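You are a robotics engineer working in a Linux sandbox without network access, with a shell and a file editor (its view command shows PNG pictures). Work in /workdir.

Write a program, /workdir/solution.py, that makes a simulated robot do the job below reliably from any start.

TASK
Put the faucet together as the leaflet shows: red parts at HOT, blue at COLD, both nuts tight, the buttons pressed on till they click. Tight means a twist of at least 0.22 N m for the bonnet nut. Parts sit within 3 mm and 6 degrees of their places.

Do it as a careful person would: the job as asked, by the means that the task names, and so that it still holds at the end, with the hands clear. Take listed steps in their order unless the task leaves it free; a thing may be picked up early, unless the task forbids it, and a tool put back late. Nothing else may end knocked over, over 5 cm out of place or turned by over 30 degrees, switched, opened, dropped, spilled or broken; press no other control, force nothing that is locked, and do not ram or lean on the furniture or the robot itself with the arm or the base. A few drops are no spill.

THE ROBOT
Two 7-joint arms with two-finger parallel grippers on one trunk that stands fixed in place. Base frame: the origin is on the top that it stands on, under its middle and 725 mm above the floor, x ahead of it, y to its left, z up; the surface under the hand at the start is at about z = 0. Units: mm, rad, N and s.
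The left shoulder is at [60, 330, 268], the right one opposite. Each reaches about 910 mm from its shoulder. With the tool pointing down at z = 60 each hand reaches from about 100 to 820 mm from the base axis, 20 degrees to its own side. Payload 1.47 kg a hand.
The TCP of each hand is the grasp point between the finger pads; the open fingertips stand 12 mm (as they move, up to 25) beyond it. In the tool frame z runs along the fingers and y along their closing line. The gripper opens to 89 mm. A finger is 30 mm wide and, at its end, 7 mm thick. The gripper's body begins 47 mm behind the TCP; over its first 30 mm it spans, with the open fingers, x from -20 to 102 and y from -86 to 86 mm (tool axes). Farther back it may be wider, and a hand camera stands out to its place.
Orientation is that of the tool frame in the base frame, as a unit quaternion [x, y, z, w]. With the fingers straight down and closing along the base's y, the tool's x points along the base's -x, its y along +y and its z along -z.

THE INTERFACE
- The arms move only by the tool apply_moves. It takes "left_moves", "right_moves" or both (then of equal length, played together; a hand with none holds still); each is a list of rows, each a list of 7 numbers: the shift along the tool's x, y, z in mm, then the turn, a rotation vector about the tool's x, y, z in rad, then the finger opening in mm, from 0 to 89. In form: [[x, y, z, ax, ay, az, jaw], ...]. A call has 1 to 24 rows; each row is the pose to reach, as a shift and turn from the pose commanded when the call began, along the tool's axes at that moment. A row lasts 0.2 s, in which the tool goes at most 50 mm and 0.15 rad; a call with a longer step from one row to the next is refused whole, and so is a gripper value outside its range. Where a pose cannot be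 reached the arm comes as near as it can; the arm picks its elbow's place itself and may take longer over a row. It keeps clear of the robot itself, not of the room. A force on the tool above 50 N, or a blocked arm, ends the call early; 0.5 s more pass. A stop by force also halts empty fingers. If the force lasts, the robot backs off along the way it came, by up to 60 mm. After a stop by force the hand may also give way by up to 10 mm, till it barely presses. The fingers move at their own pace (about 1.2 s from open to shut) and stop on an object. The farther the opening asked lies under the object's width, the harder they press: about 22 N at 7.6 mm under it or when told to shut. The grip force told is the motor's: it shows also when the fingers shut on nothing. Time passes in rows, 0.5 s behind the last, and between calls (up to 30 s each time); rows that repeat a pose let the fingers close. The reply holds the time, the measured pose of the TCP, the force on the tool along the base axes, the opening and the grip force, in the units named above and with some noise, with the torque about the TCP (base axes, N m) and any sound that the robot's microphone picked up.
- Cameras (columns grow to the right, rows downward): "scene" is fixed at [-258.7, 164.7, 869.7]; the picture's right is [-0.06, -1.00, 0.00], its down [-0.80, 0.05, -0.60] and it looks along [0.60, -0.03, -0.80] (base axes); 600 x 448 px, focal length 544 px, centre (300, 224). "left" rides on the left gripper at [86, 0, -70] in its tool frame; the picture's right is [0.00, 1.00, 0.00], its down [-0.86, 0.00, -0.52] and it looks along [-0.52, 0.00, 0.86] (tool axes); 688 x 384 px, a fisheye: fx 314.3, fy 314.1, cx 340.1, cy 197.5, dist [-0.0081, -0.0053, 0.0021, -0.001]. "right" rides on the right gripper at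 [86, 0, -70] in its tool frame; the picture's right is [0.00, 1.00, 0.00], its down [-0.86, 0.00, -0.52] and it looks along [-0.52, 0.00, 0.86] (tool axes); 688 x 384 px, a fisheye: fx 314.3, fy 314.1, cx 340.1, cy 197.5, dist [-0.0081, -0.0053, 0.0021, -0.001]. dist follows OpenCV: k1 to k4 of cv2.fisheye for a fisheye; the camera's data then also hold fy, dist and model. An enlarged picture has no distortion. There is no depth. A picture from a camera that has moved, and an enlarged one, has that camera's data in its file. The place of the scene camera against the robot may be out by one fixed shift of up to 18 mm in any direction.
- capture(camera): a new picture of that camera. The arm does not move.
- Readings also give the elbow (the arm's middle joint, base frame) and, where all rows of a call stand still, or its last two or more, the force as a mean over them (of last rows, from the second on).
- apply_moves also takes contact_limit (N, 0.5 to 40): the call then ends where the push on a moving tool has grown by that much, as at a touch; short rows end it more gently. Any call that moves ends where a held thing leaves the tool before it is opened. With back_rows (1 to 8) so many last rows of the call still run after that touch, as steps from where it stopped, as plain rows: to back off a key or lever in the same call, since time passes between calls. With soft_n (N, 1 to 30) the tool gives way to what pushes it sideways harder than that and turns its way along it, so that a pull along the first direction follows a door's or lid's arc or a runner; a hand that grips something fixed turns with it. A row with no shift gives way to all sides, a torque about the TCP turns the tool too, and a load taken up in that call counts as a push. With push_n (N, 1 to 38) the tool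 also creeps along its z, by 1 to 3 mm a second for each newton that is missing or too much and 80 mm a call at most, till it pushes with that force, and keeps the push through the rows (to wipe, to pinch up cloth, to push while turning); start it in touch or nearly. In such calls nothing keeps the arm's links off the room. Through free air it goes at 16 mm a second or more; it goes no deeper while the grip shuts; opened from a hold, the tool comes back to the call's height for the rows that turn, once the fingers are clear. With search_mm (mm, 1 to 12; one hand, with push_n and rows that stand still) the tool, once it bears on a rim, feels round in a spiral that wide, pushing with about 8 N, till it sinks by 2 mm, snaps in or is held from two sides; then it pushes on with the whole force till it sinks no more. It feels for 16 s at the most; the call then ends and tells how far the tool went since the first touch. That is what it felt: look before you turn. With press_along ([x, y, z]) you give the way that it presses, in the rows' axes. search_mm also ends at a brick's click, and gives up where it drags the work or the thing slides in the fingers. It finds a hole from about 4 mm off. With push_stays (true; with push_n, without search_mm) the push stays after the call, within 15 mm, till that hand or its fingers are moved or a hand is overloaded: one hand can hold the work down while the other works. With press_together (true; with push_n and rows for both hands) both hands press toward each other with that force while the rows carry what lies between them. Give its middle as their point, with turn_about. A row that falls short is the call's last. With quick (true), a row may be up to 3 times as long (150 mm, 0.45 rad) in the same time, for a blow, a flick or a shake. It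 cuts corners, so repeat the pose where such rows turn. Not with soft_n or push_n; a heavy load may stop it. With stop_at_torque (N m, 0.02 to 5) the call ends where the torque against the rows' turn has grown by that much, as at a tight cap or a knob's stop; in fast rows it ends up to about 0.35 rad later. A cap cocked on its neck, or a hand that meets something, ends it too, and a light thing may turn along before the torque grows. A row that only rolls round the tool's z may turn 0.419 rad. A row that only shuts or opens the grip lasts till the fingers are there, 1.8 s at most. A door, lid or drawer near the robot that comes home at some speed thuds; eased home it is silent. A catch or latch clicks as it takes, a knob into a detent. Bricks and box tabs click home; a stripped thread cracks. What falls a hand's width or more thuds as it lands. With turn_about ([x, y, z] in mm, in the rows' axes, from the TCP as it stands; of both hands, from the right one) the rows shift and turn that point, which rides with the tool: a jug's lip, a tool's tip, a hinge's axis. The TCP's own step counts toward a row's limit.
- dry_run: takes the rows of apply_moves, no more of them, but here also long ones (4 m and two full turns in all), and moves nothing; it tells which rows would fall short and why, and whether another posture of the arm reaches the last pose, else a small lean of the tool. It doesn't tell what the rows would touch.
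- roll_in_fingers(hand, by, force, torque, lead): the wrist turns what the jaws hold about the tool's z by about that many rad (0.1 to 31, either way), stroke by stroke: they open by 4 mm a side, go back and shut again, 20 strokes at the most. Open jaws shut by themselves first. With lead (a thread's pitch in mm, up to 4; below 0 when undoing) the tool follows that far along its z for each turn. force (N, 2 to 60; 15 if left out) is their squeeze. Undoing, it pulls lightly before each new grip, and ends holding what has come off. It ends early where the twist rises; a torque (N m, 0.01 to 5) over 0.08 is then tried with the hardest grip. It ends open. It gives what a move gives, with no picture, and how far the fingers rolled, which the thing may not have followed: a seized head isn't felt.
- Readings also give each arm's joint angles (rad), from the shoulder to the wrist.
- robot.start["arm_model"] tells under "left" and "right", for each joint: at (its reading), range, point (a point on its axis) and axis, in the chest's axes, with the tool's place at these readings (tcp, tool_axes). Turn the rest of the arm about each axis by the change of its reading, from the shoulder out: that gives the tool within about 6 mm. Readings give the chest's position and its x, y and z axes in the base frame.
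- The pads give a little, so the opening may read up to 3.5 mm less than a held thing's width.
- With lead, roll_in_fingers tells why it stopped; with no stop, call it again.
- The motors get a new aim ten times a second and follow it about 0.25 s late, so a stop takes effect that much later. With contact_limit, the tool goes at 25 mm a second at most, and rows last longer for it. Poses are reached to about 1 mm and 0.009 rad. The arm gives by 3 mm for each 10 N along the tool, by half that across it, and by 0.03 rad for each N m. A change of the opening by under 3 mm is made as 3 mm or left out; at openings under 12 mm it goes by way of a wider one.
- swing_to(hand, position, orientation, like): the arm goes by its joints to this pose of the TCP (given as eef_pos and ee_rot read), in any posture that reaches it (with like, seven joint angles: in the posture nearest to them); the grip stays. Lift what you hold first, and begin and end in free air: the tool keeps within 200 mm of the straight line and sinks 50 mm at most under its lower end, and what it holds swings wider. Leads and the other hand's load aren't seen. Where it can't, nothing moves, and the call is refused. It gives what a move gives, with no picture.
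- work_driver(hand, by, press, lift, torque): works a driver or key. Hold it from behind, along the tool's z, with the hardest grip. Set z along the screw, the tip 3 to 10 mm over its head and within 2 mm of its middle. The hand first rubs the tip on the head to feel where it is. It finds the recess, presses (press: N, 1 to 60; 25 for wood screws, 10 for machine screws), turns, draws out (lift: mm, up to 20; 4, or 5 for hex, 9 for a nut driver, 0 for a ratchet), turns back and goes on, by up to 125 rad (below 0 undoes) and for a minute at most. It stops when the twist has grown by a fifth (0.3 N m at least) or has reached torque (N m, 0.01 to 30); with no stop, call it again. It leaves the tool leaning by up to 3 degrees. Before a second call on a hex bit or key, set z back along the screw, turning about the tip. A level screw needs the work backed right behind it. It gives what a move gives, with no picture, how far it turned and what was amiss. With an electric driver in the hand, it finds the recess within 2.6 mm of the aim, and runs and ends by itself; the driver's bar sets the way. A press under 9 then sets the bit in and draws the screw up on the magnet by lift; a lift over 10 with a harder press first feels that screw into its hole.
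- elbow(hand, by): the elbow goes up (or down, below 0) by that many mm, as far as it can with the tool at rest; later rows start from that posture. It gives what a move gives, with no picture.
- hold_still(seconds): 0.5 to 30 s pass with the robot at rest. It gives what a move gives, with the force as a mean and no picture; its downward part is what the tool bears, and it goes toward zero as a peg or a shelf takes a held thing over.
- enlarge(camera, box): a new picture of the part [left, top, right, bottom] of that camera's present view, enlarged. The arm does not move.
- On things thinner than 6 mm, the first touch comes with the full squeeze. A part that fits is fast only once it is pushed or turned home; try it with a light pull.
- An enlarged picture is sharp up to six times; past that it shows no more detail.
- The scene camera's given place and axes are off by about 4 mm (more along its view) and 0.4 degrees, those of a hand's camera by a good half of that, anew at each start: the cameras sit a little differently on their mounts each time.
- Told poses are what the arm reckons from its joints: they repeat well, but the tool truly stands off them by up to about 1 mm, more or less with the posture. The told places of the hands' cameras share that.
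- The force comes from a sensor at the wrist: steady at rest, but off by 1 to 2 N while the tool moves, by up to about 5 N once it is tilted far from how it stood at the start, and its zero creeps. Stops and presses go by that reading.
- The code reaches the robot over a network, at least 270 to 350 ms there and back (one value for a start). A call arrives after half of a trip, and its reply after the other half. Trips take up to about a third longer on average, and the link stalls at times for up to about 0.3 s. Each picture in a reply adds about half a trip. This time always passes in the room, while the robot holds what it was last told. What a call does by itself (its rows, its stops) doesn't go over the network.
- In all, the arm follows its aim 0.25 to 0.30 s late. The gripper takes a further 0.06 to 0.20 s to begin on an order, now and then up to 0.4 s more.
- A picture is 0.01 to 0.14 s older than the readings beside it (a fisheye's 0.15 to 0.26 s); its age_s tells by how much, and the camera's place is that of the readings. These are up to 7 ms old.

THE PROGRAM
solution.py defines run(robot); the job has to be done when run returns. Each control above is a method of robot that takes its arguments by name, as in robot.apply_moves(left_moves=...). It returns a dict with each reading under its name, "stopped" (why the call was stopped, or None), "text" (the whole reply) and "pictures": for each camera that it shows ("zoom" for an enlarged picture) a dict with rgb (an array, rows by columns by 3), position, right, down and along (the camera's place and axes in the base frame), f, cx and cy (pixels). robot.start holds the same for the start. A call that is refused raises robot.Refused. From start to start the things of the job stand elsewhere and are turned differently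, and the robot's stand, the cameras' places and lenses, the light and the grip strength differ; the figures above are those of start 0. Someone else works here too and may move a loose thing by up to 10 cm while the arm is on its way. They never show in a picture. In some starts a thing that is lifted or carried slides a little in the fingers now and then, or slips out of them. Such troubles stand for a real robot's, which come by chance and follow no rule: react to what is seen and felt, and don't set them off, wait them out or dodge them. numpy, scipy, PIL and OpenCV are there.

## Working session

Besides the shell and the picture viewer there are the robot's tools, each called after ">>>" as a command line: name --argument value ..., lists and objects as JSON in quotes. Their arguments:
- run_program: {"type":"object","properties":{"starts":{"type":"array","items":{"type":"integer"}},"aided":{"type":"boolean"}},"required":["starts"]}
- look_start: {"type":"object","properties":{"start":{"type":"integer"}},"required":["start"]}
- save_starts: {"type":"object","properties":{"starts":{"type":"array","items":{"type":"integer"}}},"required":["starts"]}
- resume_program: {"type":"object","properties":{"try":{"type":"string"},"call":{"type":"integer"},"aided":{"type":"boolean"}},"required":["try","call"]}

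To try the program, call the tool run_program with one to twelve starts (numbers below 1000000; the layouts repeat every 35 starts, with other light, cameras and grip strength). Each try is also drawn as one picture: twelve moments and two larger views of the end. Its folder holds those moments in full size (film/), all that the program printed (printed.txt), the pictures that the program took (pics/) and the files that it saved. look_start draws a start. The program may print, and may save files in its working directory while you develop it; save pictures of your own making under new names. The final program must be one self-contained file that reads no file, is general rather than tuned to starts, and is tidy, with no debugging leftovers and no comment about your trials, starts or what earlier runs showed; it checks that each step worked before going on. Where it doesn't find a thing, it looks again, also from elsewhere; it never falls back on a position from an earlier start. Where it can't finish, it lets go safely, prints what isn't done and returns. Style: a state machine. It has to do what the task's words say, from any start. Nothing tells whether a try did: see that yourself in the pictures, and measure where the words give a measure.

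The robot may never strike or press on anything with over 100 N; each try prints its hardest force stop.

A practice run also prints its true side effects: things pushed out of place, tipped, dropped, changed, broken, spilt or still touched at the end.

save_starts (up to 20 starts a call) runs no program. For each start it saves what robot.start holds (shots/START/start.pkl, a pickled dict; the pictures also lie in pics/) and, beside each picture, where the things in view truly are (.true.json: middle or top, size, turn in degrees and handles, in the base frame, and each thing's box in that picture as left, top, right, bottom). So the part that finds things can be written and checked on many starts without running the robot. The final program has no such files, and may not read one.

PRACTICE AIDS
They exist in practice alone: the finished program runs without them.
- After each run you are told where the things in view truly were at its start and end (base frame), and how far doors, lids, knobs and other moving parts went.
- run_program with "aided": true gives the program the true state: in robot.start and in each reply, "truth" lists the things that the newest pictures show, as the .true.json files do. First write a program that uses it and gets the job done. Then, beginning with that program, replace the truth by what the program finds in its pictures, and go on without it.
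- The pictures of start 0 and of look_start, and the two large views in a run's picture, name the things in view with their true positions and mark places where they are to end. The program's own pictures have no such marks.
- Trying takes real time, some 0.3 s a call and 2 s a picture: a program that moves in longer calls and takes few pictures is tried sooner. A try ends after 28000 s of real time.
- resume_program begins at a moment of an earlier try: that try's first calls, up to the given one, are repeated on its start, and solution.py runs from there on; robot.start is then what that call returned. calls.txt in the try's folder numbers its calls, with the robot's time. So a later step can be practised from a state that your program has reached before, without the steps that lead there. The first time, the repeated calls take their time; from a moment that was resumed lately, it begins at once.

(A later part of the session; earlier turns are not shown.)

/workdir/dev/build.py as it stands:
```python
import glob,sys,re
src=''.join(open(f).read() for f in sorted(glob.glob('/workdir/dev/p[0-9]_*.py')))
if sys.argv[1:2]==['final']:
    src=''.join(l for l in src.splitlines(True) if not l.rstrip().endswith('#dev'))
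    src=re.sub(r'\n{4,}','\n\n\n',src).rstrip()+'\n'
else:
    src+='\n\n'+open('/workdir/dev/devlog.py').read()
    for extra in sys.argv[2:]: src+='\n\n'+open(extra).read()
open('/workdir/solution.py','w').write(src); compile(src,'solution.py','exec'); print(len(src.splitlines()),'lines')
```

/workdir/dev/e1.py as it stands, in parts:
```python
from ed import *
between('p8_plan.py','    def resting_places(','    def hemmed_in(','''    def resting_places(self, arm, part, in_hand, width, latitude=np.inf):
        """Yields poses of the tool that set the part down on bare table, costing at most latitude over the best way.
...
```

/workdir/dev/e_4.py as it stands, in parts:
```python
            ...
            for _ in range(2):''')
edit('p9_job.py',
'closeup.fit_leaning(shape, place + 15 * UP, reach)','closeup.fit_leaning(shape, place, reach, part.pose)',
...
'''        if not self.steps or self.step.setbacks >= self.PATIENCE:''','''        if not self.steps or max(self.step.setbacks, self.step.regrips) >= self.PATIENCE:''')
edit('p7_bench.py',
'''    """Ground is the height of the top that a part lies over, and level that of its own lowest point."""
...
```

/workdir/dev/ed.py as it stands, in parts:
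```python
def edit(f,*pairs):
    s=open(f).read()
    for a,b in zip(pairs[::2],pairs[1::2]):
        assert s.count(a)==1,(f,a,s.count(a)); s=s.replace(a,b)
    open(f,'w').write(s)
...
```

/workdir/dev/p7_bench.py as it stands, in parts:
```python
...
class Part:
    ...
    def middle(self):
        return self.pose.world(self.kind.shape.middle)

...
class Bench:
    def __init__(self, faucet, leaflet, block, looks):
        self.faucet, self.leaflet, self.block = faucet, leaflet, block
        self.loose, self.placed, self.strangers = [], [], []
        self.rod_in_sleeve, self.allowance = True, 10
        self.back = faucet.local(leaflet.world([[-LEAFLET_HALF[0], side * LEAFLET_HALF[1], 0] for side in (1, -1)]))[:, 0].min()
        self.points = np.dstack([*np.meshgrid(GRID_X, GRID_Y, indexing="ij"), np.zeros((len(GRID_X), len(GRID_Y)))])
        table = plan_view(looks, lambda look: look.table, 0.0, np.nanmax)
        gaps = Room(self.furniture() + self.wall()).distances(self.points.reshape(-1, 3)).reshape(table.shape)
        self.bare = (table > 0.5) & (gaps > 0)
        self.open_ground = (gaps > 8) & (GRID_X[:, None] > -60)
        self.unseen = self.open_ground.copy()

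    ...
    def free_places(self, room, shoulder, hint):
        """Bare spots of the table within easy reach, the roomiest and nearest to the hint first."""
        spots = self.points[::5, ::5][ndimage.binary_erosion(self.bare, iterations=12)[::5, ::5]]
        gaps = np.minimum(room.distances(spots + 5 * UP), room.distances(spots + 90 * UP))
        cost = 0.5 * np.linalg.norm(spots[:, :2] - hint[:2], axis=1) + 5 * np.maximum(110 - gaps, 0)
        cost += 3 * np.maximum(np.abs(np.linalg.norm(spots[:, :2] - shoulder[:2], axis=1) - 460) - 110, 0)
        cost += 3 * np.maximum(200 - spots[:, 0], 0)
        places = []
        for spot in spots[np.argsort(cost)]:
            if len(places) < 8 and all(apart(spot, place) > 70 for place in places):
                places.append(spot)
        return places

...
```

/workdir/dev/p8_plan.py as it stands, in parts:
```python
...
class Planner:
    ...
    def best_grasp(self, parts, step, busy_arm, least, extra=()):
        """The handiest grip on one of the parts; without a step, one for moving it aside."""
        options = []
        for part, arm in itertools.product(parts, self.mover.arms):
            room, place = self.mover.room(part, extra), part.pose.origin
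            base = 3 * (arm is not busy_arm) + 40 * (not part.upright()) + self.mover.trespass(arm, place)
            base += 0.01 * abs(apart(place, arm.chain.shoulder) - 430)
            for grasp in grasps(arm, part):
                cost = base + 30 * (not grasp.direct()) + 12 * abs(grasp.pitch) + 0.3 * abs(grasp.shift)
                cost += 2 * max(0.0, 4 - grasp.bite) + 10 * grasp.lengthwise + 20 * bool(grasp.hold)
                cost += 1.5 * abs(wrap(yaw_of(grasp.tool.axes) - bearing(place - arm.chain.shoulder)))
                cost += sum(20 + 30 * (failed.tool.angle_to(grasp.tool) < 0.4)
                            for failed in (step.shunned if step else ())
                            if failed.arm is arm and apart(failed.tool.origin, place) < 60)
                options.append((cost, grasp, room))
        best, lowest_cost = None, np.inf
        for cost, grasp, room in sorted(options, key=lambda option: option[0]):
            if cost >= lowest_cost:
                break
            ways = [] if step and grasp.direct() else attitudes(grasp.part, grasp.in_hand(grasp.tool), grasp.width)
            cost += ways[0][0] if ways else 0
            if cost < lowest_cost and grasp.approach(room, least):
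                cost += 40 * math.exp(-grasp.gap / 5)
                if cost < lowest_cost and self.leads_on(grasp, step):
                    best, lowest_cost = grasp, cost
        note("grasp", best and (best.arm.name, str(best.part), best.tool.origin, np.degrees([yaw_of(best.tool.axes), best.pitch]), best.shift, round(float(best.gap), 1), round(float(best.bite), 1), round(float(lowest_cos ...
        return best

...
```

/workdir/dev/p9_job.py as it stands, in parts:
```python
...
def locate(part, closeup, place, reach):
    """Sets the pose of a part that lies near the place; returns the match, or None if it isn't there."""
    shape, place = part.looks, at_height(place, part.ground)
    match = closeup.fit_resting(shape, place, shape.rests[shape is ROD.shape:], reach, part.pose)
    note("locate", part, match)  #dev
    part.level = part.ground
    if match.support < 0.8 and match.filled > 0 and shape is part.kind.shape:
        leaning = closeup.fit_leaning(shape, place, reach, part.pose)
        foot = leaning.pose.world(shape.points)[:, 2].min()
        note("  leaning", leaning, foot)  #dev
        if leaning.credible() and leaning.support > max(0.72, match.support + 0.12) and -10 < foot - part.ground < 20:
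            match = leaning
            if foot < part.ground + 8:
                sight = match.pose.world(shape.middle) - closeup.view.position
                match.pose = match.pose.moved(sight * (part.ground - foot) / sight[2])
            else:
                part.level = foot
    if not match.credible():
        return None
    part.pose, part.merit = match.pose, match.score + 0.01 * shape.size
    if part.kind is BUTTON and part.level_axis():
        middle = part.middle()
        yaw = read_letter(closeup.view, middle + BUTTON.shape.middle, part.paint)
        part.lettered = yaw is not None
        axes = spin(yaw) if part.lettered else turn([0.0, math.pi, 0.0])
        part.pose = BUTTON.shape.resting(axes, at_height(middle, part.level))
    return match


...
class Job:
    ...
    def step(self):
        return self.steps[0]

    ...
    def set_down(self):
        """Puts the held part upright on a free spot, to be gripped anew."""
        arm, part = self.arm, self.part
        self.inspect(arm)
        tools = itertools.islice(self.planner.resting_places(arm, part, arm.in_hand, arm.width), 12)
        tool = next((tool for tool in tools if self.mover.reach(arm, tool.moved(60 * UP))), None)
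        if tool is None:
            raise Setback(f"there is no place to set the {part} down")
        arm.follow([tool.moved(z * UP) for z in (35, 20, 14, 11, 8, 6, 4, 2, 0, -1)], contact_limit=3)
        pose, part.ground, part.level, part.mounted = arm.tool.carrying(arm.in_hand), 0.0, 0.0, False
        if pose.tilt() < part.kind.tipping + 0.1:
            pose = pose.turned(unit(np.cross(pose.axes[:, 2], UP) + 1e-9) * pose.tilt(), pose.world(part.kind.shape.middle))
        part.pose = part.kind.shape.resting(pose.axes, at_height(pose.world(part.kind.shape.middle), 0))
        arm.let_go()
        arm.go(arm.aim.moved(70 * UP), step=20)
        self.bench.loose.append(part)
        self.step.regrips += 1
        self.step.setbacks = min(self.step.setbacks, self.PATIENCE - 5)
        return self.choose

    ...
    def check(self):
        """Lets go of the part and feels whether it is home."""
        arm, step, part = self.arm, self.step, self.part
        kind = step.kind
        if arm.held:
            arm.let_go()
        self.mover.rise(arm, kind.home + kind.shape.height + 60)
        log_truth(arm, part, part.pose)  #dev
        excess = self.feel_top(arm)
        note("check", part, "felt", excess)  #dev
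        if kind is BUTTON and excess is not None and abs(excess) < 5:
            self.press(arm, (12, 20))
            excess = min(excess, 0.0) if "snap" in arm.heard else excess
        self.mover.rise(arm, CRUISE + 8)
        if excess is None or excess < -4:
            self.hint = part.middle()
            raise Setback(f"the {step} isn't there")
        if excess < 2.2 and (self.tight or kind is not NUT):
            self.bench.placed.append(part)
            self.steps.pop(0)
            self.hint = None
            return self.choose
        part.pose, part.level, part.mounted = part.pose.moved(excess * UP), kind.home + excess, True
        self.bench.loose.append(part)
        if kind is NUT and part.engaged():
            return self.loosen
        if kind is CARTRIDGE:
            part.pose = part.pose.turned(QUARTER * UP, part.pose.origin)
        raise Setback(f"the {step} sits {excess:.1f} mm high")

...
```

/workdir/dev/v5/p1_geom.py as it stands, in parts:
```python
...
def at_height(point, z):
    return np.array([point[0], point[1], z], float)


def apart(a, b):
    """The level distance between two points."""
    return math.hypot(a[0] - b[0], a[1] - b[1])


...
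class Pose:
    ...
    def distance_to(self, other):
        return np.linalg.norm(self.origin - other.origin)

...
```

```bash
cd /workdir/dev; export OMP_NUM_THREADS=1; python3 - <<'E'
from ed import *
edit('p8_plan.py',"failed.arm is arm and apart(failed.tool.origin, place) < 60","failed.arm is arm and failed.tool.distance_to(grasp.tool) < 60")
E
(DEVLOG=/tmp/l472.txt timeout 300 python3 t_mdrop.py 0 1 47.2 | cut -c1-600 & DEVLOG=/tmp/l516.txt timeout 400 python3 t_mdrop.py 0 1 51.6 | cut -c1-600 ; wait); grep -v -e '->' /tmp/l516.txt | cut -c1-200 | head -30
```

```text
51.6 cartridge  OK   [-186. -240.   16.] t81 Rc p-30 s6(6) [there is no clear way ] Lc p-30 s6(6) ->t0 Lc(73) cpu 5 
47.2 rod        FAIL [-66. -75.   5.] t86 Rr p-5 s11(-1) ->t86 Rr(13) [there is no clear way ] Rr(13) [there is no clear way ] Lr p-20 s-11(11) [there is no clear way ] Rr(13) [there is no clear way ] Rr p0 s0(43) ->t86 Rr p0 s0(43) ->t86 Rr p0 s0(43) ->t86 Rr p0 s0(43) ->t86 Rr p0 s0(43) ->t86 Rr p0 s0(43) ->t86 Rr p0 s0(43) ->t86 Rr p0 s0(43) ->t86 Rr p0 s0(43) ->t86 Rr p0 s0(43) ->t86 Rr p0 s0(43) ->t86 Rr p0 s0(43) ->t86 Rr p0 s0(43) ->t86 cpu 85 
   0.0 swing left [366.2 169.  435.3] [180.   31.2]
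   2.0 swing right [ 366.28 -169.94  434.67] [180.   31.2]
   8.6 grasp ('right', 'red cartridge', array([345.59, 149.19,  32.16]), array([ 85.66, -30.  ]), 6, 5.5, 7.0, 96)
   8.6 move right [ 366.28 -169.94  434.67] 22.00 {}
   9.6 swing left [317.02  23.68 480.  ] [-50.   0.]
  13.5 swing left [252.74 100.29 420.  ] [-50.   0.]
  15.3 swing left [331.79 203.31 420.  ] [-25.   0.]
  16.9 grasp ('left', 'red cartridge', array([345.59, 149.19,  32.16]), array([ 85.66, -30.  ]), 6, 5.6, 7.0, 98)
  16.9 move left [331.79 203.31 420.  ] 22.00 {}
  17.9 swing right [ 319.71 -479.9   420.  ] [-30.   0.]
  21.8 swing left [274.39 150.12 300.  ] [19.  0.]
  24.1 swing left [345.59 149.19 186.16] [85.66 30.  ]
  25.9 move left [345.59 149.19  61.96] 22.00 {'contact_limit': 6}
  31.5 move left [345.59 149.19  32.16] 22.00 {'contact_limit': 6}
  33.7 move left [345.59 149.19  32.16] 0 {}
  34.7 move left [345.59 149.19 186.16] 0 {}
  37.7 swing left [274.39 150.12 300.  ] [42.1  0. ]
  39.6 swing left [230.04  22.64 135.93] [-14.85  51.32]
  42.2 move left [230.04  22.64  74.93] 0 {'contact_limit': 3}
  45.0 move left [230.04  22.64  74.93] 22.00 {}
  46.0 move left [230.04  22.64 144.93] 22.00 {}
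  47.6 grasp ('left', 'red cartridge', array([240.,  20.,  70.]), array([-14.85,   0.  ]), 0, 73.2, 15.0, 2)
  47.6 swing left [240.  20. 136.] [-14.85   0.  ]
  50.3 move left [240.  20.  70.] 22.00 {'contact_limit': 6}
  53.9 move left [240.  20.  70.] 0 {}
  54.9 move left [240.  20. 136.] 0 {}
  56.7 swing left [ 340.71 -155.46  220.  ] [224.   0.]
  60.0 move left [ 340.71 -155.46  170.2 ] 0 {}
  61.2 move left [ 340.71 -155.46  121.2 ] 0 {'contact_limit': 4}
  66.0 excess 0
```

```bash
cd /workdir/dev; export OMP_NUM_THREADS=1; python3 - <<'E'
from ed import *
edit('p7_bench.py',"self.loose, self.placed, self.strangers = [], [], []","self.loose, self.placed, self.strangers, self.used = [], [], [], []",
'''"""Bare spots of the table within easy reach, the roomiest and nearest to the hint first."""''','''"""Bare spots of the table within easy reach: the roomiest, least used and nearest to the hint first."""''',
"""        cost += 3 * np.maximum(200 - spots[:, 0], 0)
""","""        cost += 3 * np.maximum(200 - spots[:, 0], 0)
        cost += sum(60 * (np.linalg.norm(spots - spot, axis=1) < 110) for spot in self.used)
""")
edit('p9_job.py',"""        self.bench.loose.append(part)
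        self.step.regrips += 1
""","""        self.bench.loose.append(part)
        self.bench.used.append(at_height(part.middle(), 0))
        self.step.regrips += 1
""","""            self.steps.pop(0)
            self.hint = None
""","""            self.steps.pop(0)
            self.hint, self.bench.used = None, []
""")
edit('p9_job.py',"if match.support < 0.8 and match.filled > 0 and","if match.support < 0.82 and match.filled > 0 and")
E
(DEVLOG=/tmp/l472.txt timeout 300 python3 t_mdrop.py 0 1 47.2 | cut -c1-600 & timeout 400 python3 t_mdrop.py 0 1 37.4 41.1 38.4 45.5 36.2 41.5| cut -c1-600 ; wait)
```

```text
36.2 button     OK   [  -9. -265.    6.] t180 Lb p-15 s0(49) ->t99 Lb p0 s11(64) ->t0 Lb(55) cpu 6 
37.4 cartridge  OK   [ -98. -173.   12.] t102 Lc p0 s0(23) ->t102 Lc p-15 s0(7) ->t102 Lc p50 s11(37) ->t0 Lc(74) cpu 5 
38.4 button     OK   [-79. -37.   6.] t180 Rb p5 s11(4) ->t180 Rb p-15 s0(73) ->t99 Lb p0 s11(42) ->t0 Lb(67) cpu 8 
41.1 handle     OK   [134.  37.  12.] t180 Lh p-7 s0(27) ->t99 Lh p0 s0(27) ->t99 Lh p-30 s6(20) ->t0 Lh(31) cpu 8 
41.5 cartridge  OK   [ 45. 143.  16.] t86 Rc p0 s11(5) ->t86 Rc p-5 s0(79) ->t0 Rc(97) cpu 5 
45.5 button     OK   [-172.  139.    6.] t180 Rb p0 s11(7) ->t180 Rb p-15 s0(81) ->t99 Rb p0 s11(56) ->t0 Rb(105) cpu 8 
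47.2 rod        OK   [-66. -75.   5.] t86 Rr p-5 s11(-1) ->t86 Rr(13) [there is no clear way ] Rr(13) [there is no clear way ] Lr p-20 s-11(11) [there is no clear way ] Rr(13) [there is no clear way ] Rr p0 s0(43) ->t86 Rr p0 s0(43) ->t86 Rr(94) cpu 77 
```

```bash
cd /workdir/dev; mkdir -p v6; cp p*.py v6/; python3 build.py dev
```

```text
2337 lines
```

>>> run_program --starts '[70,71,72,73,74,75,76,77,78,79,80,81]' --aided true

```text
start 70: the program ran to its end; ended at 810 s after 331 calls; force stops 0; side effects: none; picture: runs/018_start70/film.png
truly, at the start (base frame, mm): red cartridge middle [526.0, 109.0, 34.0], turned 118.0 degrees; cross handle middle [291.0, 161.0, 12.0], turned 167.0 degrees; blue cartridge middle [418.0, 335.0, 12.0], turned -148.0 degrees; cross handle middle [34.0, -120.0, 12.0], turned -73.0 degrees; pop-up rod middle [547.0, 250.0, 45.0], turned -124.0 degrees; bonnet nut middle [105.0, 95.0, 7.0], turned 137.0 degrees; red index button middle [163.0, -163.0, 6.0], turned 124.0 degrees; bonnet nut middle [166.0, -85.0, 7.0], turned -114.0 degrees; blue index button middle [181.0, -272.0, 6.0], turned 154.0 degrees; leaflet middle [588.0, -91.0, 133.0], turned -149.0 degrees; drilled block middle [523.0, 267.0, 20.0], turned -124.0 degrees
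truly, at the end (base frame, mm): red cartridge middle [411.0, 85.0, 91.0], turned -135.0 degrees; cross handle middle [411.0, 85.0, 108.0], turned 45.0 degrees; cross handle middle [339.0, 13.0, 108.0], turned -45.0 degrees; pop-up rod middle [387.0, 37.0, 96.0], turned 117.0 degrees; bonnet nut middle [339.0, 13.0, 79.0], turned 44.0 degrees; red index button middle [411.0, 85.0, 126.0], turned -135.0 degrees; bonnet nut middle [411.0, 85.0, 79.0], turned -12.0 degrees; blue index button middle [339.0, 13.0, 126.0], turned -135.0 degrees; chrome polish bottle middle [247.0, -530.0, 85.0], turned -135.0 degrees
The faucet is put together.

start 71: the program ran to its end; ended at 702 s after 299 calls; force stops 0; side effects: none; picture: runs/018_start71/film.png
truly, at the start (base frame, mm): red cartridge middle [261.0, 140.0, 34.0], turned 116.0 degrees; cross handle middle [92.0, 66.0, 12.0], turned -136.0 degrees; blue cartridge middle [555.0, 72.0, 34.0], turned -99.0 degrees; cross handle middle [113.0, -85.0, 12.0], turned -32.0 degrees; pop-up rod middle [479.0, 304.0, 45.0], turned -157.0 degrees; bonnet nut middle [217.0, 92.0, 7.0], turned 6.0 degrees; red index button middle [367.0, -60.0, 6.0], turned -32.0 degrees; bonnet nut middle [219.0, -73.0, 7.0], turned -28.0 degrees; blue index button middle [332.0, -195.0, 6.0], turned 98.0 degrees; leaflet middle [642.0, -61.0, 133.0], turned -140.0 degrees; drilled block middle [468.0, 332.0, 20.0], turned -157.0 degrees
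truly, at the end (base frame, mm): red cartridge middle [411.0, 86.0, 91.0], turned 45.0 degrees; cross handle middle [339.0, 13.0, 108.0], turned -135.0 degrees; blue cartridge middle [339.0, 13.0, 91.0], turned -135.0 degrees; cross handle middle [411.0, 86.0, 108.0], turned 45.0 degrees; pop-up rod middle [386.0, 38.0, 96.0], turned -112.0 degrees; bonnet nut middle [339.0, 13.0, 79.0], turned -99.0 degrees; red index button middle [411.0, 86.0, 126.0], turned -135.0 degrees; bonnet nut middle [411.0, 85.0, 79.0], turned -59.0 degrees; blue index button middle [339.0, 13.0, 126.0], turned -135.0 degrees; chrome polish bottle middle [247.0, -530.0, 85.0], turned -135.0 degrees
Setback: the red button needs another grip.
The faucet is put together.

start 72: the program ran to its end; ended at 767 s after 319 calls; force stops 0; side effects: none; picture: runs/018_start72/film.png
truly, at the start (base frame, mm): red cartridge middle [368.0, 37.0, 34.0], turned -150.0 degrees; cross handle middle [264.0, -186.0, 12.0], turned -5.0 degrees; blue cartridge middle [435.0, -324.0, 34.0], turned 158.0 degrees; cross handle middle [655.0, -348.0, 12.0], turned 134.0 degrees; pop-up rod middle [209.0, -52.0, 45.0], turned -59.0 degrees; bonnet nut middle [537.0, -295.0, 7.0], turned 118.0 degrees; red index button middle [531.0, -94.0, 6.0], turned 139.0 degrees; bonnet nut middle [484.0, -417.0, 7.0], turned -62.0 degrees; blue index button middle [614.0, -193.0, 6.0], turned 59.0 degrees; leaflet middle [591.0, 76.0, 133.0], turned -56.0 degrees; drilled block middle [184.0, -67.0, 20.0], turned -59.0 degrees
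truly, at the end (base frame, mm): red cartridge middle [410.0, -85.0, 91.0], turned 135.0 degrees; cross handle middle [483.0, -156.0, 108.0], turned -136.0 degrees; blue cartridge middle [482.0, -156.0, 91.0], turned 135.0 degrees; cross handle middle [410.0, -85.0, 108.0], turned 134.0 degrees; pop-up rod middle [458.0, -108.0, 96.0], turned 136.0 degrees; bonnet nut middle [482.0, -156.0, 79.0], turned 55.0 degrees; red index button middle [410.0, -85.0, 126.0], turned -45.0 degrees; bonnet nut middle [409.0, -84.0, 79.0], turned -111.0 degrees; blue index button middle [482.0, -156.0, 126.0], turned -45.0 degrees; faucet grease jar middle [304.0, 445.0, 20.0], turned -45.0 degrees
Setback: the nut at HOT doesn't go down.
Setback: the red button needs another grip.
The faucet is put together.

start 73: the program ran to its end; ended at 742 s after 311 calls; force stops 0; side effects: none; picture: runs/018_start73/film.png
truly, at the start (base frame, mm): red cartridge middle [313.0, -178.0, 34.0], turned -109.0 degrees; cross handle middle [777.0, -217.0, 12.0], turned -109.0 degrees; blue cartridge middle [180.0, 146.0, 34.0], turned -161.0 degrees; cross handle middle [319.0, -285.0, 12.0], turned 180.0 degrees; pop-up rod middle [263.0, 31.0, 45.0], turned -28.0 degrees; bonnet nut middle [477.0, -394.0, 7.0], turned -142.0 degrees; red index button middle [619.0, -217.0, 6.0], turned -60.0 degrees; bonnet nut middle [646.0, -390.0, 7.0], turned 60.0 degrees; blue index button middle [518.0, -419.0, 6.0], turned -135.0 degrees; leaflet middle [609.0, 32.0, 133.0], turned -55.0 degrees; drilled block middle [249.0, 4.0, 20.0], turned -28.0 degrees
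truly, at the end (base frame, mm): red cartridge middle [409.0, -84.0, 91.0], turned 135.0 degrees; cross handle middle [482.0, -155.0, 108.0], turned -45.0 degrees; blue cartridge middle [482.0, -156.0, 91.0], turned 135.0 degrees; cross handle middle [409.0, -84.0, 108.0], turned 135.0 degrees; pop-up rod middle [457.0, -108.0, 96.0], turned 168.0 degrees; bonnet nut middle [409.0, -84.0, 79.0], turned -172.0 degrees; red index button middle [409.0, -84.0, 126.0], turned 136.0 degrees; bonnet nut middle [482.0, -156.0, 79.0], turned -3.0 degrees; blue index button middle [482.0, -156.0, 126.0], turned -46.0 degrees; faucet grease jar middle [304.0, 445.0, 20.0], turned -45.0 degrees
Setback: the blue cartridge needs another grip.
Setback: the fingers didn't close on the blue button.
The faucet is put together.

start 74: the program ran to its end; ended at 764 s after 312 calls; force stops 0; side effects: none; picture: runs/018_start74/film.png
truly, at the start (base frame, mm): red cartridge middle [383.0, 114.0, 34.0], turned -18.0 degrees; cross handle middle [325.0, -295.0, 12.0], turned 53.0 degrees; blue cartridge middle [416.0, 24.0, 34.0], turned 149.0 degrees; cross handle middle [567.0, -269.0, 12.0], turned -89.0 degrees; pop-up rod middle [190.0, -46.0, 45.0], turned -40.0 degrees; bonnet nut middle [333.0, -466.0, 7.0], turned 160.0 degrees; red index button middle [644.0, -319.0, 6.0], turned 65.0 degrees; bonnet nut middle [502.0, -482.0, 7.0], turned 98.0 degrees; blue index button middle [639.0, -236.0, 6.0], turned 120.0 degrees; leaflet middle [644.0, 14.0, 133.0], turned -47.0 degrees; drilled block middle [171.0, -69.0, 20.0], turned -40.0 degrees
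truly, at the end (base frame, mm): red cartridge middle [375.0, -120.0, 91.0], turned -44.0 degrees; cross handle middle [447.0, -192.0, 108.0], turned -45.0 degrees; blue cartridge middle [447.0, -192.0, 91.0], turned 135.0 degrees; cross handle middle [375.0, -120.0, 108.0], turned -135.0 degrees; pop-up rod middle [422.0, -144.0, 96.0], turned -145.0 degrees; bonnet nut middle [446.0, -192.0, 79.0], turned 133.0 degrees; red index button middle [375.0, -120.0, 126.0], turned 135.0 degrees; bonnet nut middle [374.0, -120.0, 79.0], turned 51.0 degrees; blue index button middle [447.0, -192.0, 126.0], turned -46.0 degrees; leaflet middle [644.0, 14.0, 133.0], turned -47.0 degrees
Setback: the fingers didn't close on the handle.
Setback: the hand has no room at the blue button at COLD.
The faucet is put together.

start 75: the program ran to its end; ended at 758 s after 320 calls; force stops 0; side effects: none; picture: runs/018_start75/film.png
truly, at the start (base frame, mm): red cartridge middle [244.0, -172.0, 34.0], turned 78.0 degrees; cross handle middle [315.0, -259.0, 12.0], turned -120.0 degrees; blue cartridge middle [214.0, -217.0, 34.0], turned 49.0 degrees; cross handle middle [287.0, -359.0, 12.0], turned 107.0 degrees; pop-up rod middle [195.0, 60.0, 45.0], turned -60.0 degrees; bonnet nut middle [437.0, -307.0, 7.0], turned -119.0 degrees; red index button middle [551.0, -265.0, 6.0], turned -151.0 degrees; bonnet nut middle [343.0, -476.0, 7.0], turned 89.0 degrees; blue index button middle [595.0, -334.0, 6.0], turned 9.0 degrees; leaflet middle [621.0, 43.0, 133.0], turned -47.0 degrees; drilled block middle [170.0, 45.0, 20.0], turned -60.0 degrees
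truly, at the end (base frame, mm): red cartridge middle [339.0, -84.0, 91.0], turned -45.0 degrees; cross handle middle [339.0, -84.0, 108.0], turned -45.0 degrees; blue cartridge middle [411.0, -156.0, 91.0], turned -45.0 degrees; cross handle middle [411.0, -156.0, 108.0], turned 45.0 degrees; pop-up rod middle [386.0, -108.0, 96.0], turned 136.0 degrees; bonnet nut middle [411.0, -156.0, 79.0], turned -155.0 degrees; red index button middle [339.0, -84.0, 126.0], turned -46.0 degrees; bonnet nut middle [339.0, -84.0, 79.0], turned 54.0 degrees; blue index button middle [411.0, -156.0, 126.0], turned -46.0 degrees
Setback: the nut left the fingers.
Setback: the nut at COLD isn't there.
The faucet is put together.

start 76: the program ran to its end; ended at 710 s after 277 calls; force stops 0; side effects: none; picture: runs/018_start76/film.png
truly, at the start (base frame, mm): red cartridge middle [169.0, -165.0, 34.0], turned 174.0 degrees; cross handle middle [318.0, -350.0, 12.0], turned 90.0 degrees; blue cartridge middle [363.0, -2.0, 34.0], turned 171.0 degrees; cross handle middle [601.0, -259.0, 12.0], turned 156.0 degrees; pop-up rod middle [165.0, 80.0, 45.0], turned -26.0 degrees; bonnet nut middle [220.0, -237.0, 7.0], turned 61.0 degrees; red index button middle [428.0, -121.0, 6.0], turned -171.0 degrees; bonnet nut middle [415.0, -316.0, 7.0], turned -68.0 degrees; blue index button middle [462.0, -435.0, 6.0], turned 97.0 degrees; leaflet middle [612.0, -18.0, 133.0], turned -45.0 degrees
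truly, at the end (base frame, mm): red cartridge middle [304.0, -120.0, 91.0], turned 135.0 degrees; cross handle middle [376.0, -192.0, 108.0], turned 135.0 degrees; blue cartridge middle [375.0, -192.0, 91.0], turned 134.0 degrees; cross handle middle [304.0, -120.0, 108.0], turned 135.0 degrees; pop-up rod middle [352.0, -144.0, 96.0], turned 154.0 degrees; bonnet nut middle [375.0, -192.0, 79.0], turned 120.0 degrees; red index button middle [304.0, -120.0, 126.0], turned 135.0 degrees; bonnet nut middle [303.0, -120.0, 79.0], turned -80.0 degrees; blue index button middle [375.0, -192.0, 126.0], turned -46.0 degrees
The faucet is put together.

start 77: the program ran to its end; ended at 728 s after 288 calls; force stops 0; side effects: none; picture: runs/018_start77/film.png
truly, at the start (base frame, mm): red cartridge middle [231.0, 123.0, 34.0], turned -41.0 degrees; cross handle middle [230.0, -88.0, 12.0], turned 161.0 degrees; blue cartridge middle [383.0, -109.0, 34.0], turned 88.0 degrees; cross handle middle [288.0, -324.0, 12.0], turned -13.0 degrees; pop-up rod middle [530.0, 219.0, 45.0], turned -126.0 degrees; bonnet nut middle [128.0, 43.0, 7.0], turned 6.0 degrees; red index button middle [230.0, -203.0, 6.0], turned 113.0 degrees; bonnet nut middle [64.0, 82.0, 7.0], turned -41.0 degrees; blue index button middle [204.0, 6.0, 6.0], turned 1.0 degrees; leaflet middle [661.0, -62.0, 133.0], turned -128.0 degrees; drilled block middle [505.0, 237.0, 20.0], turned -126.0 degrees
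truly, at the end (base frame, mm): cross handle middle [411.0, 85.0, 108.0], turned -45.0 degrees; blue cartridge middle [339.0, 14.0, 91.0], turned -135.0 degrees; cross handle middle [338.0, 14.0, 108.0], turned -45.0 degrees; pop-up rod middle [386.0, 38.0, 96.0], turned -66.0 degrees; bonnet nut middle [411.0, 85.0, 79.0], turned 19.0 degrees; red index button middle [411.0, 85.0, 126.0], turned -135.0 degrees; bonnet nut middle [339.0, 13.0, 79.0], turned 106.0 degrees; blue index button middle [339.0, 14.0, 126.0], turned -135.0 degrees
Setback: the handle needs another grip.
The faucet is put together.

start 78: the program ran to its end; ended at 685 s after 288 calls; force stops 0; side effects: none; picture: runs/018_start78/film.png
truly, at the start (base frame, mm): red cartridge middle [419.0, 410.0, 34.0], turned -144.0 degrees; cross handle middle [385.0, 288.0, 12.0], turned 103.0 degrees; blue cartridge middle [654.0, 426.0, 34.0], turned 154.0 degrees; cross handle middle [209.0, -169.0, 12.0], turned 134.0 degrees; pop-up rod middle [626.0, 257.0, 45.0], turned -130.0 degrees; bonnet nut middle [327.0, 165.0, 7.0], turned 11.0 degrees; red index button middle [374.0, -35.0, 6.0], turned 130.0 degrees; bonnet nut middle [290.0, 14.0, 7.0], turned 106.0 degrees; blue index button middle [248.0, -62.0, 6.0], turned 74.0 degrees; leaflet middle [675.0, 3.0, 133.0], turned -139.0 degrees; drilled block middle [603.0, 277.0, 20.0], turned -130.0 degrees
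truly, at the end (base frame, mm): red cartridge middle [481.0, 156.0, 91.0], turned -136.0 degrees; cross handle middle [481.0, 156.0, 108.0], turned 45.0 degrees; blue cartridge middle [410.0, 84.0, 91.0], turned -135.0 degrees; cross handle middle [409.0, 84.0, 108.0], turned -135.0 degrees; pop-up rod middle [457.0, 108.0, 96.0], turned -85.0 degrees; bonnet nut middle [409.0, 84.0, 79.0], turned -97.0 degrees; red index button middle [481.0, 156.0, 126.0], turned -136.0 degrees; bonnet nut middle [482.0, 156.0, 79.0], turned -169.0 degrees; blue index button middle [410.0, 84.0, 126.0], turned -134.0 degrees; chrome polish bottle middle [318.0, -460.0, 85.0], turned -135.0 degrees
The faucet is put together.

start 79: the program ran to its end; ended at 708 s after 296 calls; force stops 0; side effects: none; picture: runs/018_start79/film.png
truly, at the start (base frame, mm): red cartridge middle [482.0, 366.0, 34.0], turned 74.0 degrees; cross handle middle [446.0, -60.0, 12.0], turned 109.0 degrees; blue cartridge middle [592.0, 333.0, 34.0], turned -108.0 degrees; cross handle middle [117.0, -75.0, 12.0], turned -97.0 degrees; pop-up rod middle [546.0, 219.0, 45.0], turned -133.0 degrees; bonnet nut middle [263.0, 121.0, 7.0], turned -51.0 degrees; red index button middle [234.0, -63.0, 6.0], turned -152.0 degrees; bonnet nut middle [135.0, 19.0, 7.0], turned 113.0 degrees; blue index button middle [211.0, -96.0, 6.0], turned -64.0 degrees; leaflet middle [586.0, -137.0, 133.0], turned -136.0 degrees; drilled block middle [524.0, 239.0, 20.0], turned -133.0 degrees
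truly, at the end (base frame, mm): red cartridge middle [411.0, 85.0, 91.0], turned 45.0 degrees; cross handle middle [339.0, 14.0, 108.0], turned -45.0 degrees; blue cartridge middle [339.0, 14.0, 91.0], turned -136.0 degrees; cross handle middle [411.0, 85.0, 108.0], turned 45.0 degrees; pop-up rod middle [387.0, 37.0, 96.0], turned -13.0 degrees; bonnet nut middle [339.0, 13.0, 79.0], turned -172.0 degrees; red index button middle [411.0, 85.0, 126.0], turned -134.0 degrees; bonnet nut middle [411.0, 86.0, 79.0], turned 168.0 degrees; blue index button middle [339.0, 14.0, 126.0], turned -135.0 degrees; leaflet middle [586.0, -137.0, 133.0], turned -136.0 degrees; chrome polish bottle middle [247.0, -530.0, 85.0], turned -135.0 degrees
Setback: the fingers didn't close on the nut.
The faucet is put together.

start 80: the program ran to its end; ended at 668 s after 272 calls; force stops 0; side effects: none; picture: runs/018_start80/film.png
truly, at the start (base frame, mm): red cartridge middle [205.0, -259.0, 34.0], turned 104.0 degrees; cross handle middle [524.0, -82.0, 12.0], turned 152.0 degrees; blue cartridge middle [318.0, -52.0, 34.0], turned 80.0 degrees; cross handle middle [295.0, -308.0, 12.0], turned 54.0 degrees; pop-up rod middle [209.0, 30.0, 45.0], turned -66.0 degrees; bonnet nut middle [502.0, -318.0, 7.0], turned -161.0 degrees; red index button middle [582.0, -198.0, 6.0], turned -33.0 degrees; bonnet nut middle [608.0, -398.0, 7.0], turned -85.0 degrees; blue index button middle [680.0, -385.0, 6.0], turned 137.0 degrees; leaflet middle [615.0, 49.0, 133.0], turned -48.0 degrees
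truly, at the end (base frame, mm): red cartridge middle [374.0, -120.0, 91.0], turned 135.0 degrees; cross handle middle [446.0, -192.0, 108.0], turned 135.0 degrees; blue cartridge middle [447.0, -192.0, 91.0], turned -45.0 degrees; cross handle middle [374.0, -119.0, 108.0], turned 135.0 degrees; pop-up rod middle [422.0, -144.0, 96.0], turned -171.0 degrees; bonnet nut middle [374.0, -120.0, 79.0], turned 147.0 degrees; red index button middle [374.0, -120.0, 126.0], turned -44.0 degrees; bonnet nut middle [446.0, -192.0, 79.0], turned -152.0 degrees; blue index button middle [447.0, -192.0, 126.0], turned -43.0 degrees
The faucet is put together.

start 81: the program ran to its end; ended at 683 s after 282 calls; force stops 0; side effects: none; picture: runs/018_start81/film.png
truly, at the start (base frame, mm): red cartridge middle [298.0, 291.0, 34.0], turned -12.0 degrees; cross handle middle [438.0, -33.0, 12.0], turned -128.0 degrees; blue cartridge middle [217.0, 134.0, 34.0], turned 13.0 degrees; cross handle middle [155.0, 18.0, 12.0], turned 73.0 degrees; pop-up rod middle [558.0, 210.0, 45.0], turned -160.0 degrees; bonnet nut middle [200.0, -55.0, 7.0], turned -141.0 degrees; red index button middle [317.0, -128.0, 6.0], turned -113.0 degrees; bonnet nut middle [135.0, -192.0, 7.0], turned -37.0 degrees; blue index button middle [283.0, -174.0, 6.0], turned 59.0 degrees
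truly, at the end (base frame, mm): cross handle middle [340.0, 13.0, 108.0], turned -135.0 degrees; blue cartridge middle [339.0, 13.0, 91.0], turned 45.0 degrees; cross handle middle [411.0, 86.0, 108.0], turned 135.0 degrees; pop-up rod middle [387.0, 38.0, 96.0], turned -40.0 degrees; bonnet nut middle [411.0, 85.0, 79.0], turned -40.0 degrees; red index button middle [411.0, 86.0, 126.0], turned -136.0 degrees; bonnet nut middle [339.0, 13.0, 79.0], turned -129.0 degrees; blue index button middle [339.0, 13.0, 126.0], turned -134.0 degrees
The faucet is put together.
```

```bash
cd /workdir/dev; python3 summ.py '018_*' | cut -c1-230
```

```text
== 018_start70  810.1 
   92.9 calib res 0.71 8
   559.7 insert handle at HOT | carried [ 0.08 -1.   -0.  ] [ 0.   -0.    0.24]
   689.2 insert red button at HOT | carried [-0.31  0.3  -0.  ] [-0.   -0.    1.11]
   734.8 insert blue button at COLD | carried [-0.18  0.01  0.  ] [-0.   -0.    1.13]
   741.4 insert blue button at COLD | excess 2.80
   743.7 insert blue button at COLD | excess after search -1.30
   felt -0.20 -0.40 -0.14 0.06 -0.01 -0.41 -0.40 -0.30 0.00 | turned ["turned None | ['fingers rolled: 16.581']", ': 2.286', "turned None | ['fingers rolled: 16.93']", ': 2.286']
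== 018_start71  701.9 
   28.9 stranger [ 219.11 -645.64   40.  ] 2034.77
   159.4 insert blue cartridge at COLD | excess 21.10
   168.3 insert blue cartridge at COLD | excess after search -0.04
   201.0 insert nut at HOT | carried [-0.92 -0.1  -0.  ] [0. 0. 0.]
   533.5 pick red button at HOT | SETBACK the red button needs another grip
   551.4 pick red button at HOT | gripped 0.46 [ 0.05 -0.26  0.  ]
   634.5 insert blue button at COLD | excess 2.30
   637.3 insert blue button at COLD | excess after search -1.10
   felt -0.40 -0.20 -0.14 -0.04 -0.50 -0.42 -0.50 -0.50 0.00 | turned ["turned None | ['fingers rolled: 19.024']", ': 0.017', "turned None | ['fingers rolled: 18.326']", ': 0.698']
== 018_start72  766.5 
   9.7 stranger [302.62 443.14  40.  ] 3354.08
   20.3 stranger [304.97 447.7   40.  ] 3112.41
   59.9 calib res 0.45 7
   83.5 calib res 0.61 8
   106.7 insert red cartridge at HOT | off 2.3 TRUTH expected [409.43 -84.33 184.4 ] yaw -44.8 [('red cartridge', [411.0, -86.0, 184.0], 135.0, 0)]
   111.7 insert red cartridge at HOT | excess 23.80
   118.1 insert red cartridge at HOT | excess after search 0.30
   157.4 insert blue cartridge at COLD | excess 23.40
   161.1 insert blue cartridge at COLD | excess after search 1.20
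   197.7 insert nut at HOT | off 4.3 TRUTH expected [408.56 -83.67 155.95] yaw -44.7 [('red cartridge', [410.0, -84.0, 91.0], 135.0, 0), ('bonnet nut', [412.0, -86.0, 157.0], -92.0, 0)]
   205.2 insert nut at HOT | excess 6.90
   216.8 insert nut at HOT | excess after search 3.51
   217.9 insert nut at HOT | SETBACK the nut at HOT doesn't go down
   220.8 insert nut at HOT | steady 0.56 [ 0.12 -0.36  0.  ]
   220.8 insert nut at HOT | off 3.5 TRUTH expected [406.08 -84.34 158.14] yaw -44.9 [('red cartridge', [409.0, -84.0, 91.0], 134.0, 0), ('bonnet nut', [409.0, -86.0, 159.0], -94.0, 13)]
   220.8 insert nut at HOT | carried [-0.01 -0.19 -1.48] [ -0.   -14.31   0.  ]
   231.1 insert nut at HOT | excess 5.92
   234.8 insert nut at HOT | excess after search -1.47
   363.9 insert nut at COLD | carried [ 0.96 -0.05  0.  ] [0. 0. 0.]
   371.6 insert nut at COLD | excess 3.70
   377.5 insert nut at COLD | excess after search 0.10
   508.9 insert handle at HOT | excess 27.20
   513.2 insert handle at HOT | excess after search 0.40
   551.9 insert handle at COLD | off 2.5 TRUTH expected [ 480.7  -156.17  161.8 ] yaw -134.4 [('cross handle', [483.0, -157.0, 162.0], -135.0, 0), ('blue cartridge', [482.0, -156.0, 91.0], 135.0, 0), ('bonnet nu
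   557.1 insert handle at COLD | excess 26.60
   562.0 insert handle at COLD | excess after search -0.10
   583.2 pick red button at HOT | SETBACK the red button needs another grip
   604.6 set_down red button at HOT | off 2.6 TRUTH expected [529.69 -91.82  72.65] yaw 50.0 [('red index button', [531.0, -94.0, 72.0], 139.0, 0)]
   604.6 set_down red button at HOT | carried [0.2  0.17 0.  ] [-0.  0. -2.]
   635.4 insert red button at HOT | off 2.3 TRUTH expected [409.46 -84.29 156.15] yaw 44.0 [('red cartridge', [410.0, -85.0, 91.0], 135.0, 0), ('cross handle', [410.0, -85.0, 108.0], 135.0, 0), ('red index button',
   635.4 insert red button at HOT | carried [-0.15  0.06 -0.  ] [   0.36    0.   -178.81]
   640.8 insert red button at HOT | excess 3.80
   649.2 insert red button at HOT | excess after search -1.50
   694.8 insert blue button at COLD | excess 3.80
   699.4 insert blue button at COLD | excess after search -0.69
   felt -0.60 -0.30 -0.38 -0.24 -0.81 -0.62 -0.70 -0.80 -0.50 | turned ["turned None | ['fingers rolled: 16.93']", ': 2.321', "turned None | ['fingers rolled: 17.279']", ': 1.501']
== 018_start73  742.2 
   14.9 stranger [304.62 443.43  40.  ] 3328.02
   23.6 stranger [299.48 440.85  40.  ] 2964.04
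   53.3 calib res 0.74 8
   135.3 pick blue cartridge at COLD | SETBACK the blue cartridge needs another grip
   160.9 insert blue cartridge at COLD | carried [ 0.   -0.18  1.04] [0. 0. 0.]
   544.4 insert handle at COLD | excess 26.49
   563.5 insert handle at COLD | excess after search 0.40
   600.0 insert red button at HOT | carried [-0.01  0.14  0.  ] [   0.89    0.33 -178.8 ]
   636.9 pick blue button at COLD | SETBACK the fingers didn't close on the blue button
   669.9 insert blue button at COLD | carried [ 0.12 -0.03 -0.  ] [-0.01 -0.   -2.81]
   676.0 insert blue button at COLD | excess 1.60
   677.9 insert blue button at COLD | excess after search 0.60
   felt 0.00 0.00 -0.15 -0.04 -0.32 -0.23 -0.40 -0.30 0.20 | turned ["turned None | ['fingers rolled: 16.93']", ': 2.304', "turned None | ['fingers rolled: 17.279']", ': 1.885']
== 018_start74  763.6 
   10.1 stranger [271.76 405.92  40.  ] 3368.28
   10.1 stranger [273.33 408.63  40.  ] 3115.15
   59.8 calib res 0.64 8
   117.1 insert red cartridge at HOT | excess 22.70
   121.1 insert red cartridge at HOT | excess after search 0.50
   159.4 insert blue cartridge at COLD | excess 22.00
   168.9 insert blue cartridge at COLD | excess after search 0.61
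   213.7 insert nut at HOT | excess 6.31
   221.6 insert nut at HOT | excess after search -0.60
   355.8 insert nut at COLD | excess 6.40
   362.4 insert nut at COLD | excess after search -0.39
   527.0 pick handle at COLD | SETBACK the fingers didn't close on the handle
   567.8 insert handle at COLD | excess 26.00
   577.0 insert handle at COLD | excess after search -0.31
   611.9 insert red button at HOT | carried [ 0.17  0.29 -0.  ] [ -0.     0.   179.17]
   617.7 insert red button at HOT | excess 3.11
   621.6 insert red button at HOT | excess after search -1.61
   652.7 insert blue button at COLD | SETBACK the hand has no room at the blue button at COLD
   655.7 set_down blue button at COLD | carried [-0.01 -0.01 -0.  ] [ 0.02  0.   -6.  ]
   685.7 insert blue button at COLD | off 2.8 TRUTH expected [ 446.56 -191.03  156.45] yaw -132.0 [('cross handle', [447.0, -192.0, 108.0], -45.0, 0), ('blue cartridge', [447.0, -192.0, 91.0], 135.0, 0), ('bonnet nut
   685.7 insert blue button at COLD | carried [-0.12  0.06  0.  ] [ 0.01  0.   -3.02]
   691.5 insert blue button at COLD | excess 3.00
   693.9 insert blue button at COLD | excess after search -1.10
   732.2 insert rod at the middle | carried [-0.01  0.15 -1.85] [ 0.  -0.7  0. ]
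   felt -0.10 0.10 -0.13 0.07 -0.21 -0.51 -0.10 -0.10 0.30 | turned ["turned None | ['fingers rolled: 17.104']", ': 1.868', "turned None | ['fingers rolled: 17.279']", 'd: 1.99']
== 018_start75  757.6 
   15.0 stranger [230.46 441.81  40.  ] 3340.40
   15.0 stranger [233.01 436.32  40.  ] 3002.29
   64.8 calib res 0.65 7
   68.7 calib res 0.64 9
   114.0 insert red cartridge at HOT | off 2.9 TRUTH expected [339.31 -83.04 184.41] yaw -45.1 [('red cartridge', [338.0, -84.0, 182.0], -45.0, 0)]
   114.0 insert red cartridge at HOT | carried [ 1.31 -0.15 -0.  ] [0. 0. 0.]
   120.8 insert red cartridge at HOT | excess 2.81
   138.3 insert red cartridge at HOT | excess after search 2.42
   354.1 pick nut at COLD | stopped in row 5 (right hand): the held thing left the tool; the commanded pose is now the measured one
   356.0 insert nut at COLD | SETBACK the nut left the fingers
   356.0 check nut at COLD | off 11.3 TRUTH expected [ 410.55 -155.99   79.75] yaw -135.0 [('blue cartridge', [411.0, -157.0, 91.0], -45.0, 0)]
   365.3 check nut at COLD | SETBACK the nut at COLD isn't there
   601.4 insert handle at COLD | excess 27.60
   605.8 insert handle at COLD | excess after search 0.60
   640.2 insert red button at HOT | carried [-0.55  0.09  0.  ] [  0.49  -0.31 179.09]
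   682.0 insert blue button at COLD | carried [-0.06  0.06 -0.  ] [-0.  0.  1.]
   felt -0.20 -0.60 -0.04 None -0.04 -0.42 -0.41 -0.40 -0.30 0.00 | turned ["turned None | ['fingers rolled: 16.93']", ': 1.885', "turned None | ['fingers rolled: 17.104']", ': 1.885']
== 018_start76  709.3 
   14.7 stranger [198.96 404.84  40.  ] 3284.46
   14.7 stranger [198.99 402.04  40.  ] 2923.18
   492.7 insert handle at HOT | excess 26.40
   500.9 insert handle at HOT | excess after search -0.10
   542.8 insert handle at COLD | excess 15.30
   549.8 insert handle at COLD | excess after search -0.00
   631.5 insert blue button at COLD | carried [-0.3  -0.17  0.  ] [-0.01 -0.   -1.05]
   637.4 insert blue button at COLD | excess 2.41
   640.2 insert blue button at COLD | excess after search -1.00
   felt -0.50 -0.50 -0.14 -0.54 -0.42 -0.42 -0.40 -0.40 0.10 | turned ["turned None | ['fingers rolled: 17.628']", ': 1.414', "turned None | ['fingers rolled: 19.024']", ': 0.017']
== 018_start77  727.3 
   29.6 stranger [ 219.61 -645.95   40.  ] 1950.33
   69.5 calib res 0.56 7
   73.6 calib res 0.51 9
   97.1 calib res 0.64 8
   483.0 insert handle at HOT | carried [0.   0.58 2.1 ] [-0.    0.   -0.39]
   513.9 pick handle at COLD | SETBACK the handle needs another grip
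   546.5 insert handle at COLD | steady 0.38 [ 0.61 -0.17  0.  ]
   546.5 insert handle at COLD | carried [-0.01 -0.26  4.49] [ 0.    0.   -0.14]
   554.0 insert handle at COLD | excess 27.51
   562.3 insert handle at COLD | excess after search 0.51
   648.2 insert blue button at COLD | carried [-0.15 -0.13  0.  ] [ 0.   -0.    1.39]
   felt -0.60 -0.20 -0.23 0.17 -0.21 -0.22 0.10 -0.20 0.40 | turned ["turned None | ['fingers rolled: 19.024']", ': 0.175', "turned None | ['fingers rolled: 16.93']", ': 2.304']
== 018_start78  685.1 
   91.4 calib res 0.51 8
   160.9 insert blue cartridge at COLD | carried [-0.01 -0.02  1.88] [0. 0. 0.]
   327.6 set_down nut at COLD | steady 0.58 [-1.5  -0.07 -0.  ]
   327.6 set_down nut at COLD | carried [ 0.22 -0.2   1.54] [ 0.   19.11 -0.  ]
   565.8 insert red button at HOT | carried [-0.22  0.33  0.  ] [-0.    0.   -1.08]
   610.1 insert blue button at COLD | off 3.4 TRUTH expected [409.15  82.42 155.76] yaw 117.0 [('blue cartridge', [410.0, 84.0, 91.0], -135.0, 0), ('cross handle', [409.0, 84.0, 108.0], -135.0, 0), ('bonnet nut', [40
   610.1 insert blue button at COLD | carried [-2.48 -0.21  0.  ] [ 0.09 -0.   17.76]
   656.7 insert rod at the middle | carried [0.92 0.85 0.  ] [0. 0. 0.]
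   felt -0.30 -0.20 -0.24 -0.24 -0.51 -0.32 -0.30 -0.40 -0.10 | turned [' 18.658', ' 18.832']
== 018_start79  707.9 
   29.6 stranger [ 218.26 -646.86   40.  ] 2020.29
   94.9 calib res 0.95 8
   327.4 pick nut at COLD | SETBACK the fingers didn't close on the nut
   588.2 insert red button at HOT | carried [ 0.65  0.31 -0.  ] [-0.    0.    1.03]
   632.4 insert blue button at COLD | carried [-0.37  0.01 -0.  ] [-0.   -0.   -1.27]
   felt -0.30 -0.50 -0.44 -0.08 -0.61 -0.61 -0.60 -0.70 -0.20 | turned [' 18.815', "turned None | ['fingers rolled: 16.93']", ': 2.286']
== 018_start80  667.8 
   14.8 stranger [268.71 414.62  40.  ] 3568.37
   27.7 stranger [271.73 401.53  40.  ] 3247.45
   157.6 insert blue cartridge at COLD | carried [-0.05 -0.02 -0.  ] [ -0.56  -0.   -90.  ]
   552.2 insert red button at HOT | carried [ 0.34  0.07 -0.  ] [ 0.   -0.    1.22]
   595.5 insert blue button at COLD | carried [-0.04 -0.11  0.  ] [-0.   -0.    0.97]
   felt -0.20 -0.30 -0.13 -0.03 -0.31 -0.31 -0.10 -0.20 0.10 | turned ["turned None | ['fingers rolled: 16.93']", ': 1.972', "turned None | ['fingers rolled: 17.279']", ': 1.501']
== 018_start81  682.5 
   36.1 stranger [ 218.68 -648.65   40.  ] 2078.39
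   92.3 calib res 0.47 7
   468.9 insert handle at HOT | excess 26.50
   478.8 insert handle at HOT | excess after search -0.29
   558.2 insert red button at HOT | carried [-0.04 -0.63  0.  ] [-0.   -0.   -0.91]
   601.7 insert blue button at COLD | carried [-0.03  0.09  0.  ] [  -0.51   -0.   -135.71]
   felt -0.30 -0.40 -0.04 -0.34 -0.71 -0.41 -0.30 -0.50 -0.10 | turned [': 18.85', "turned None | ['fingers rolled: 16.93']", ': 2.304']
```

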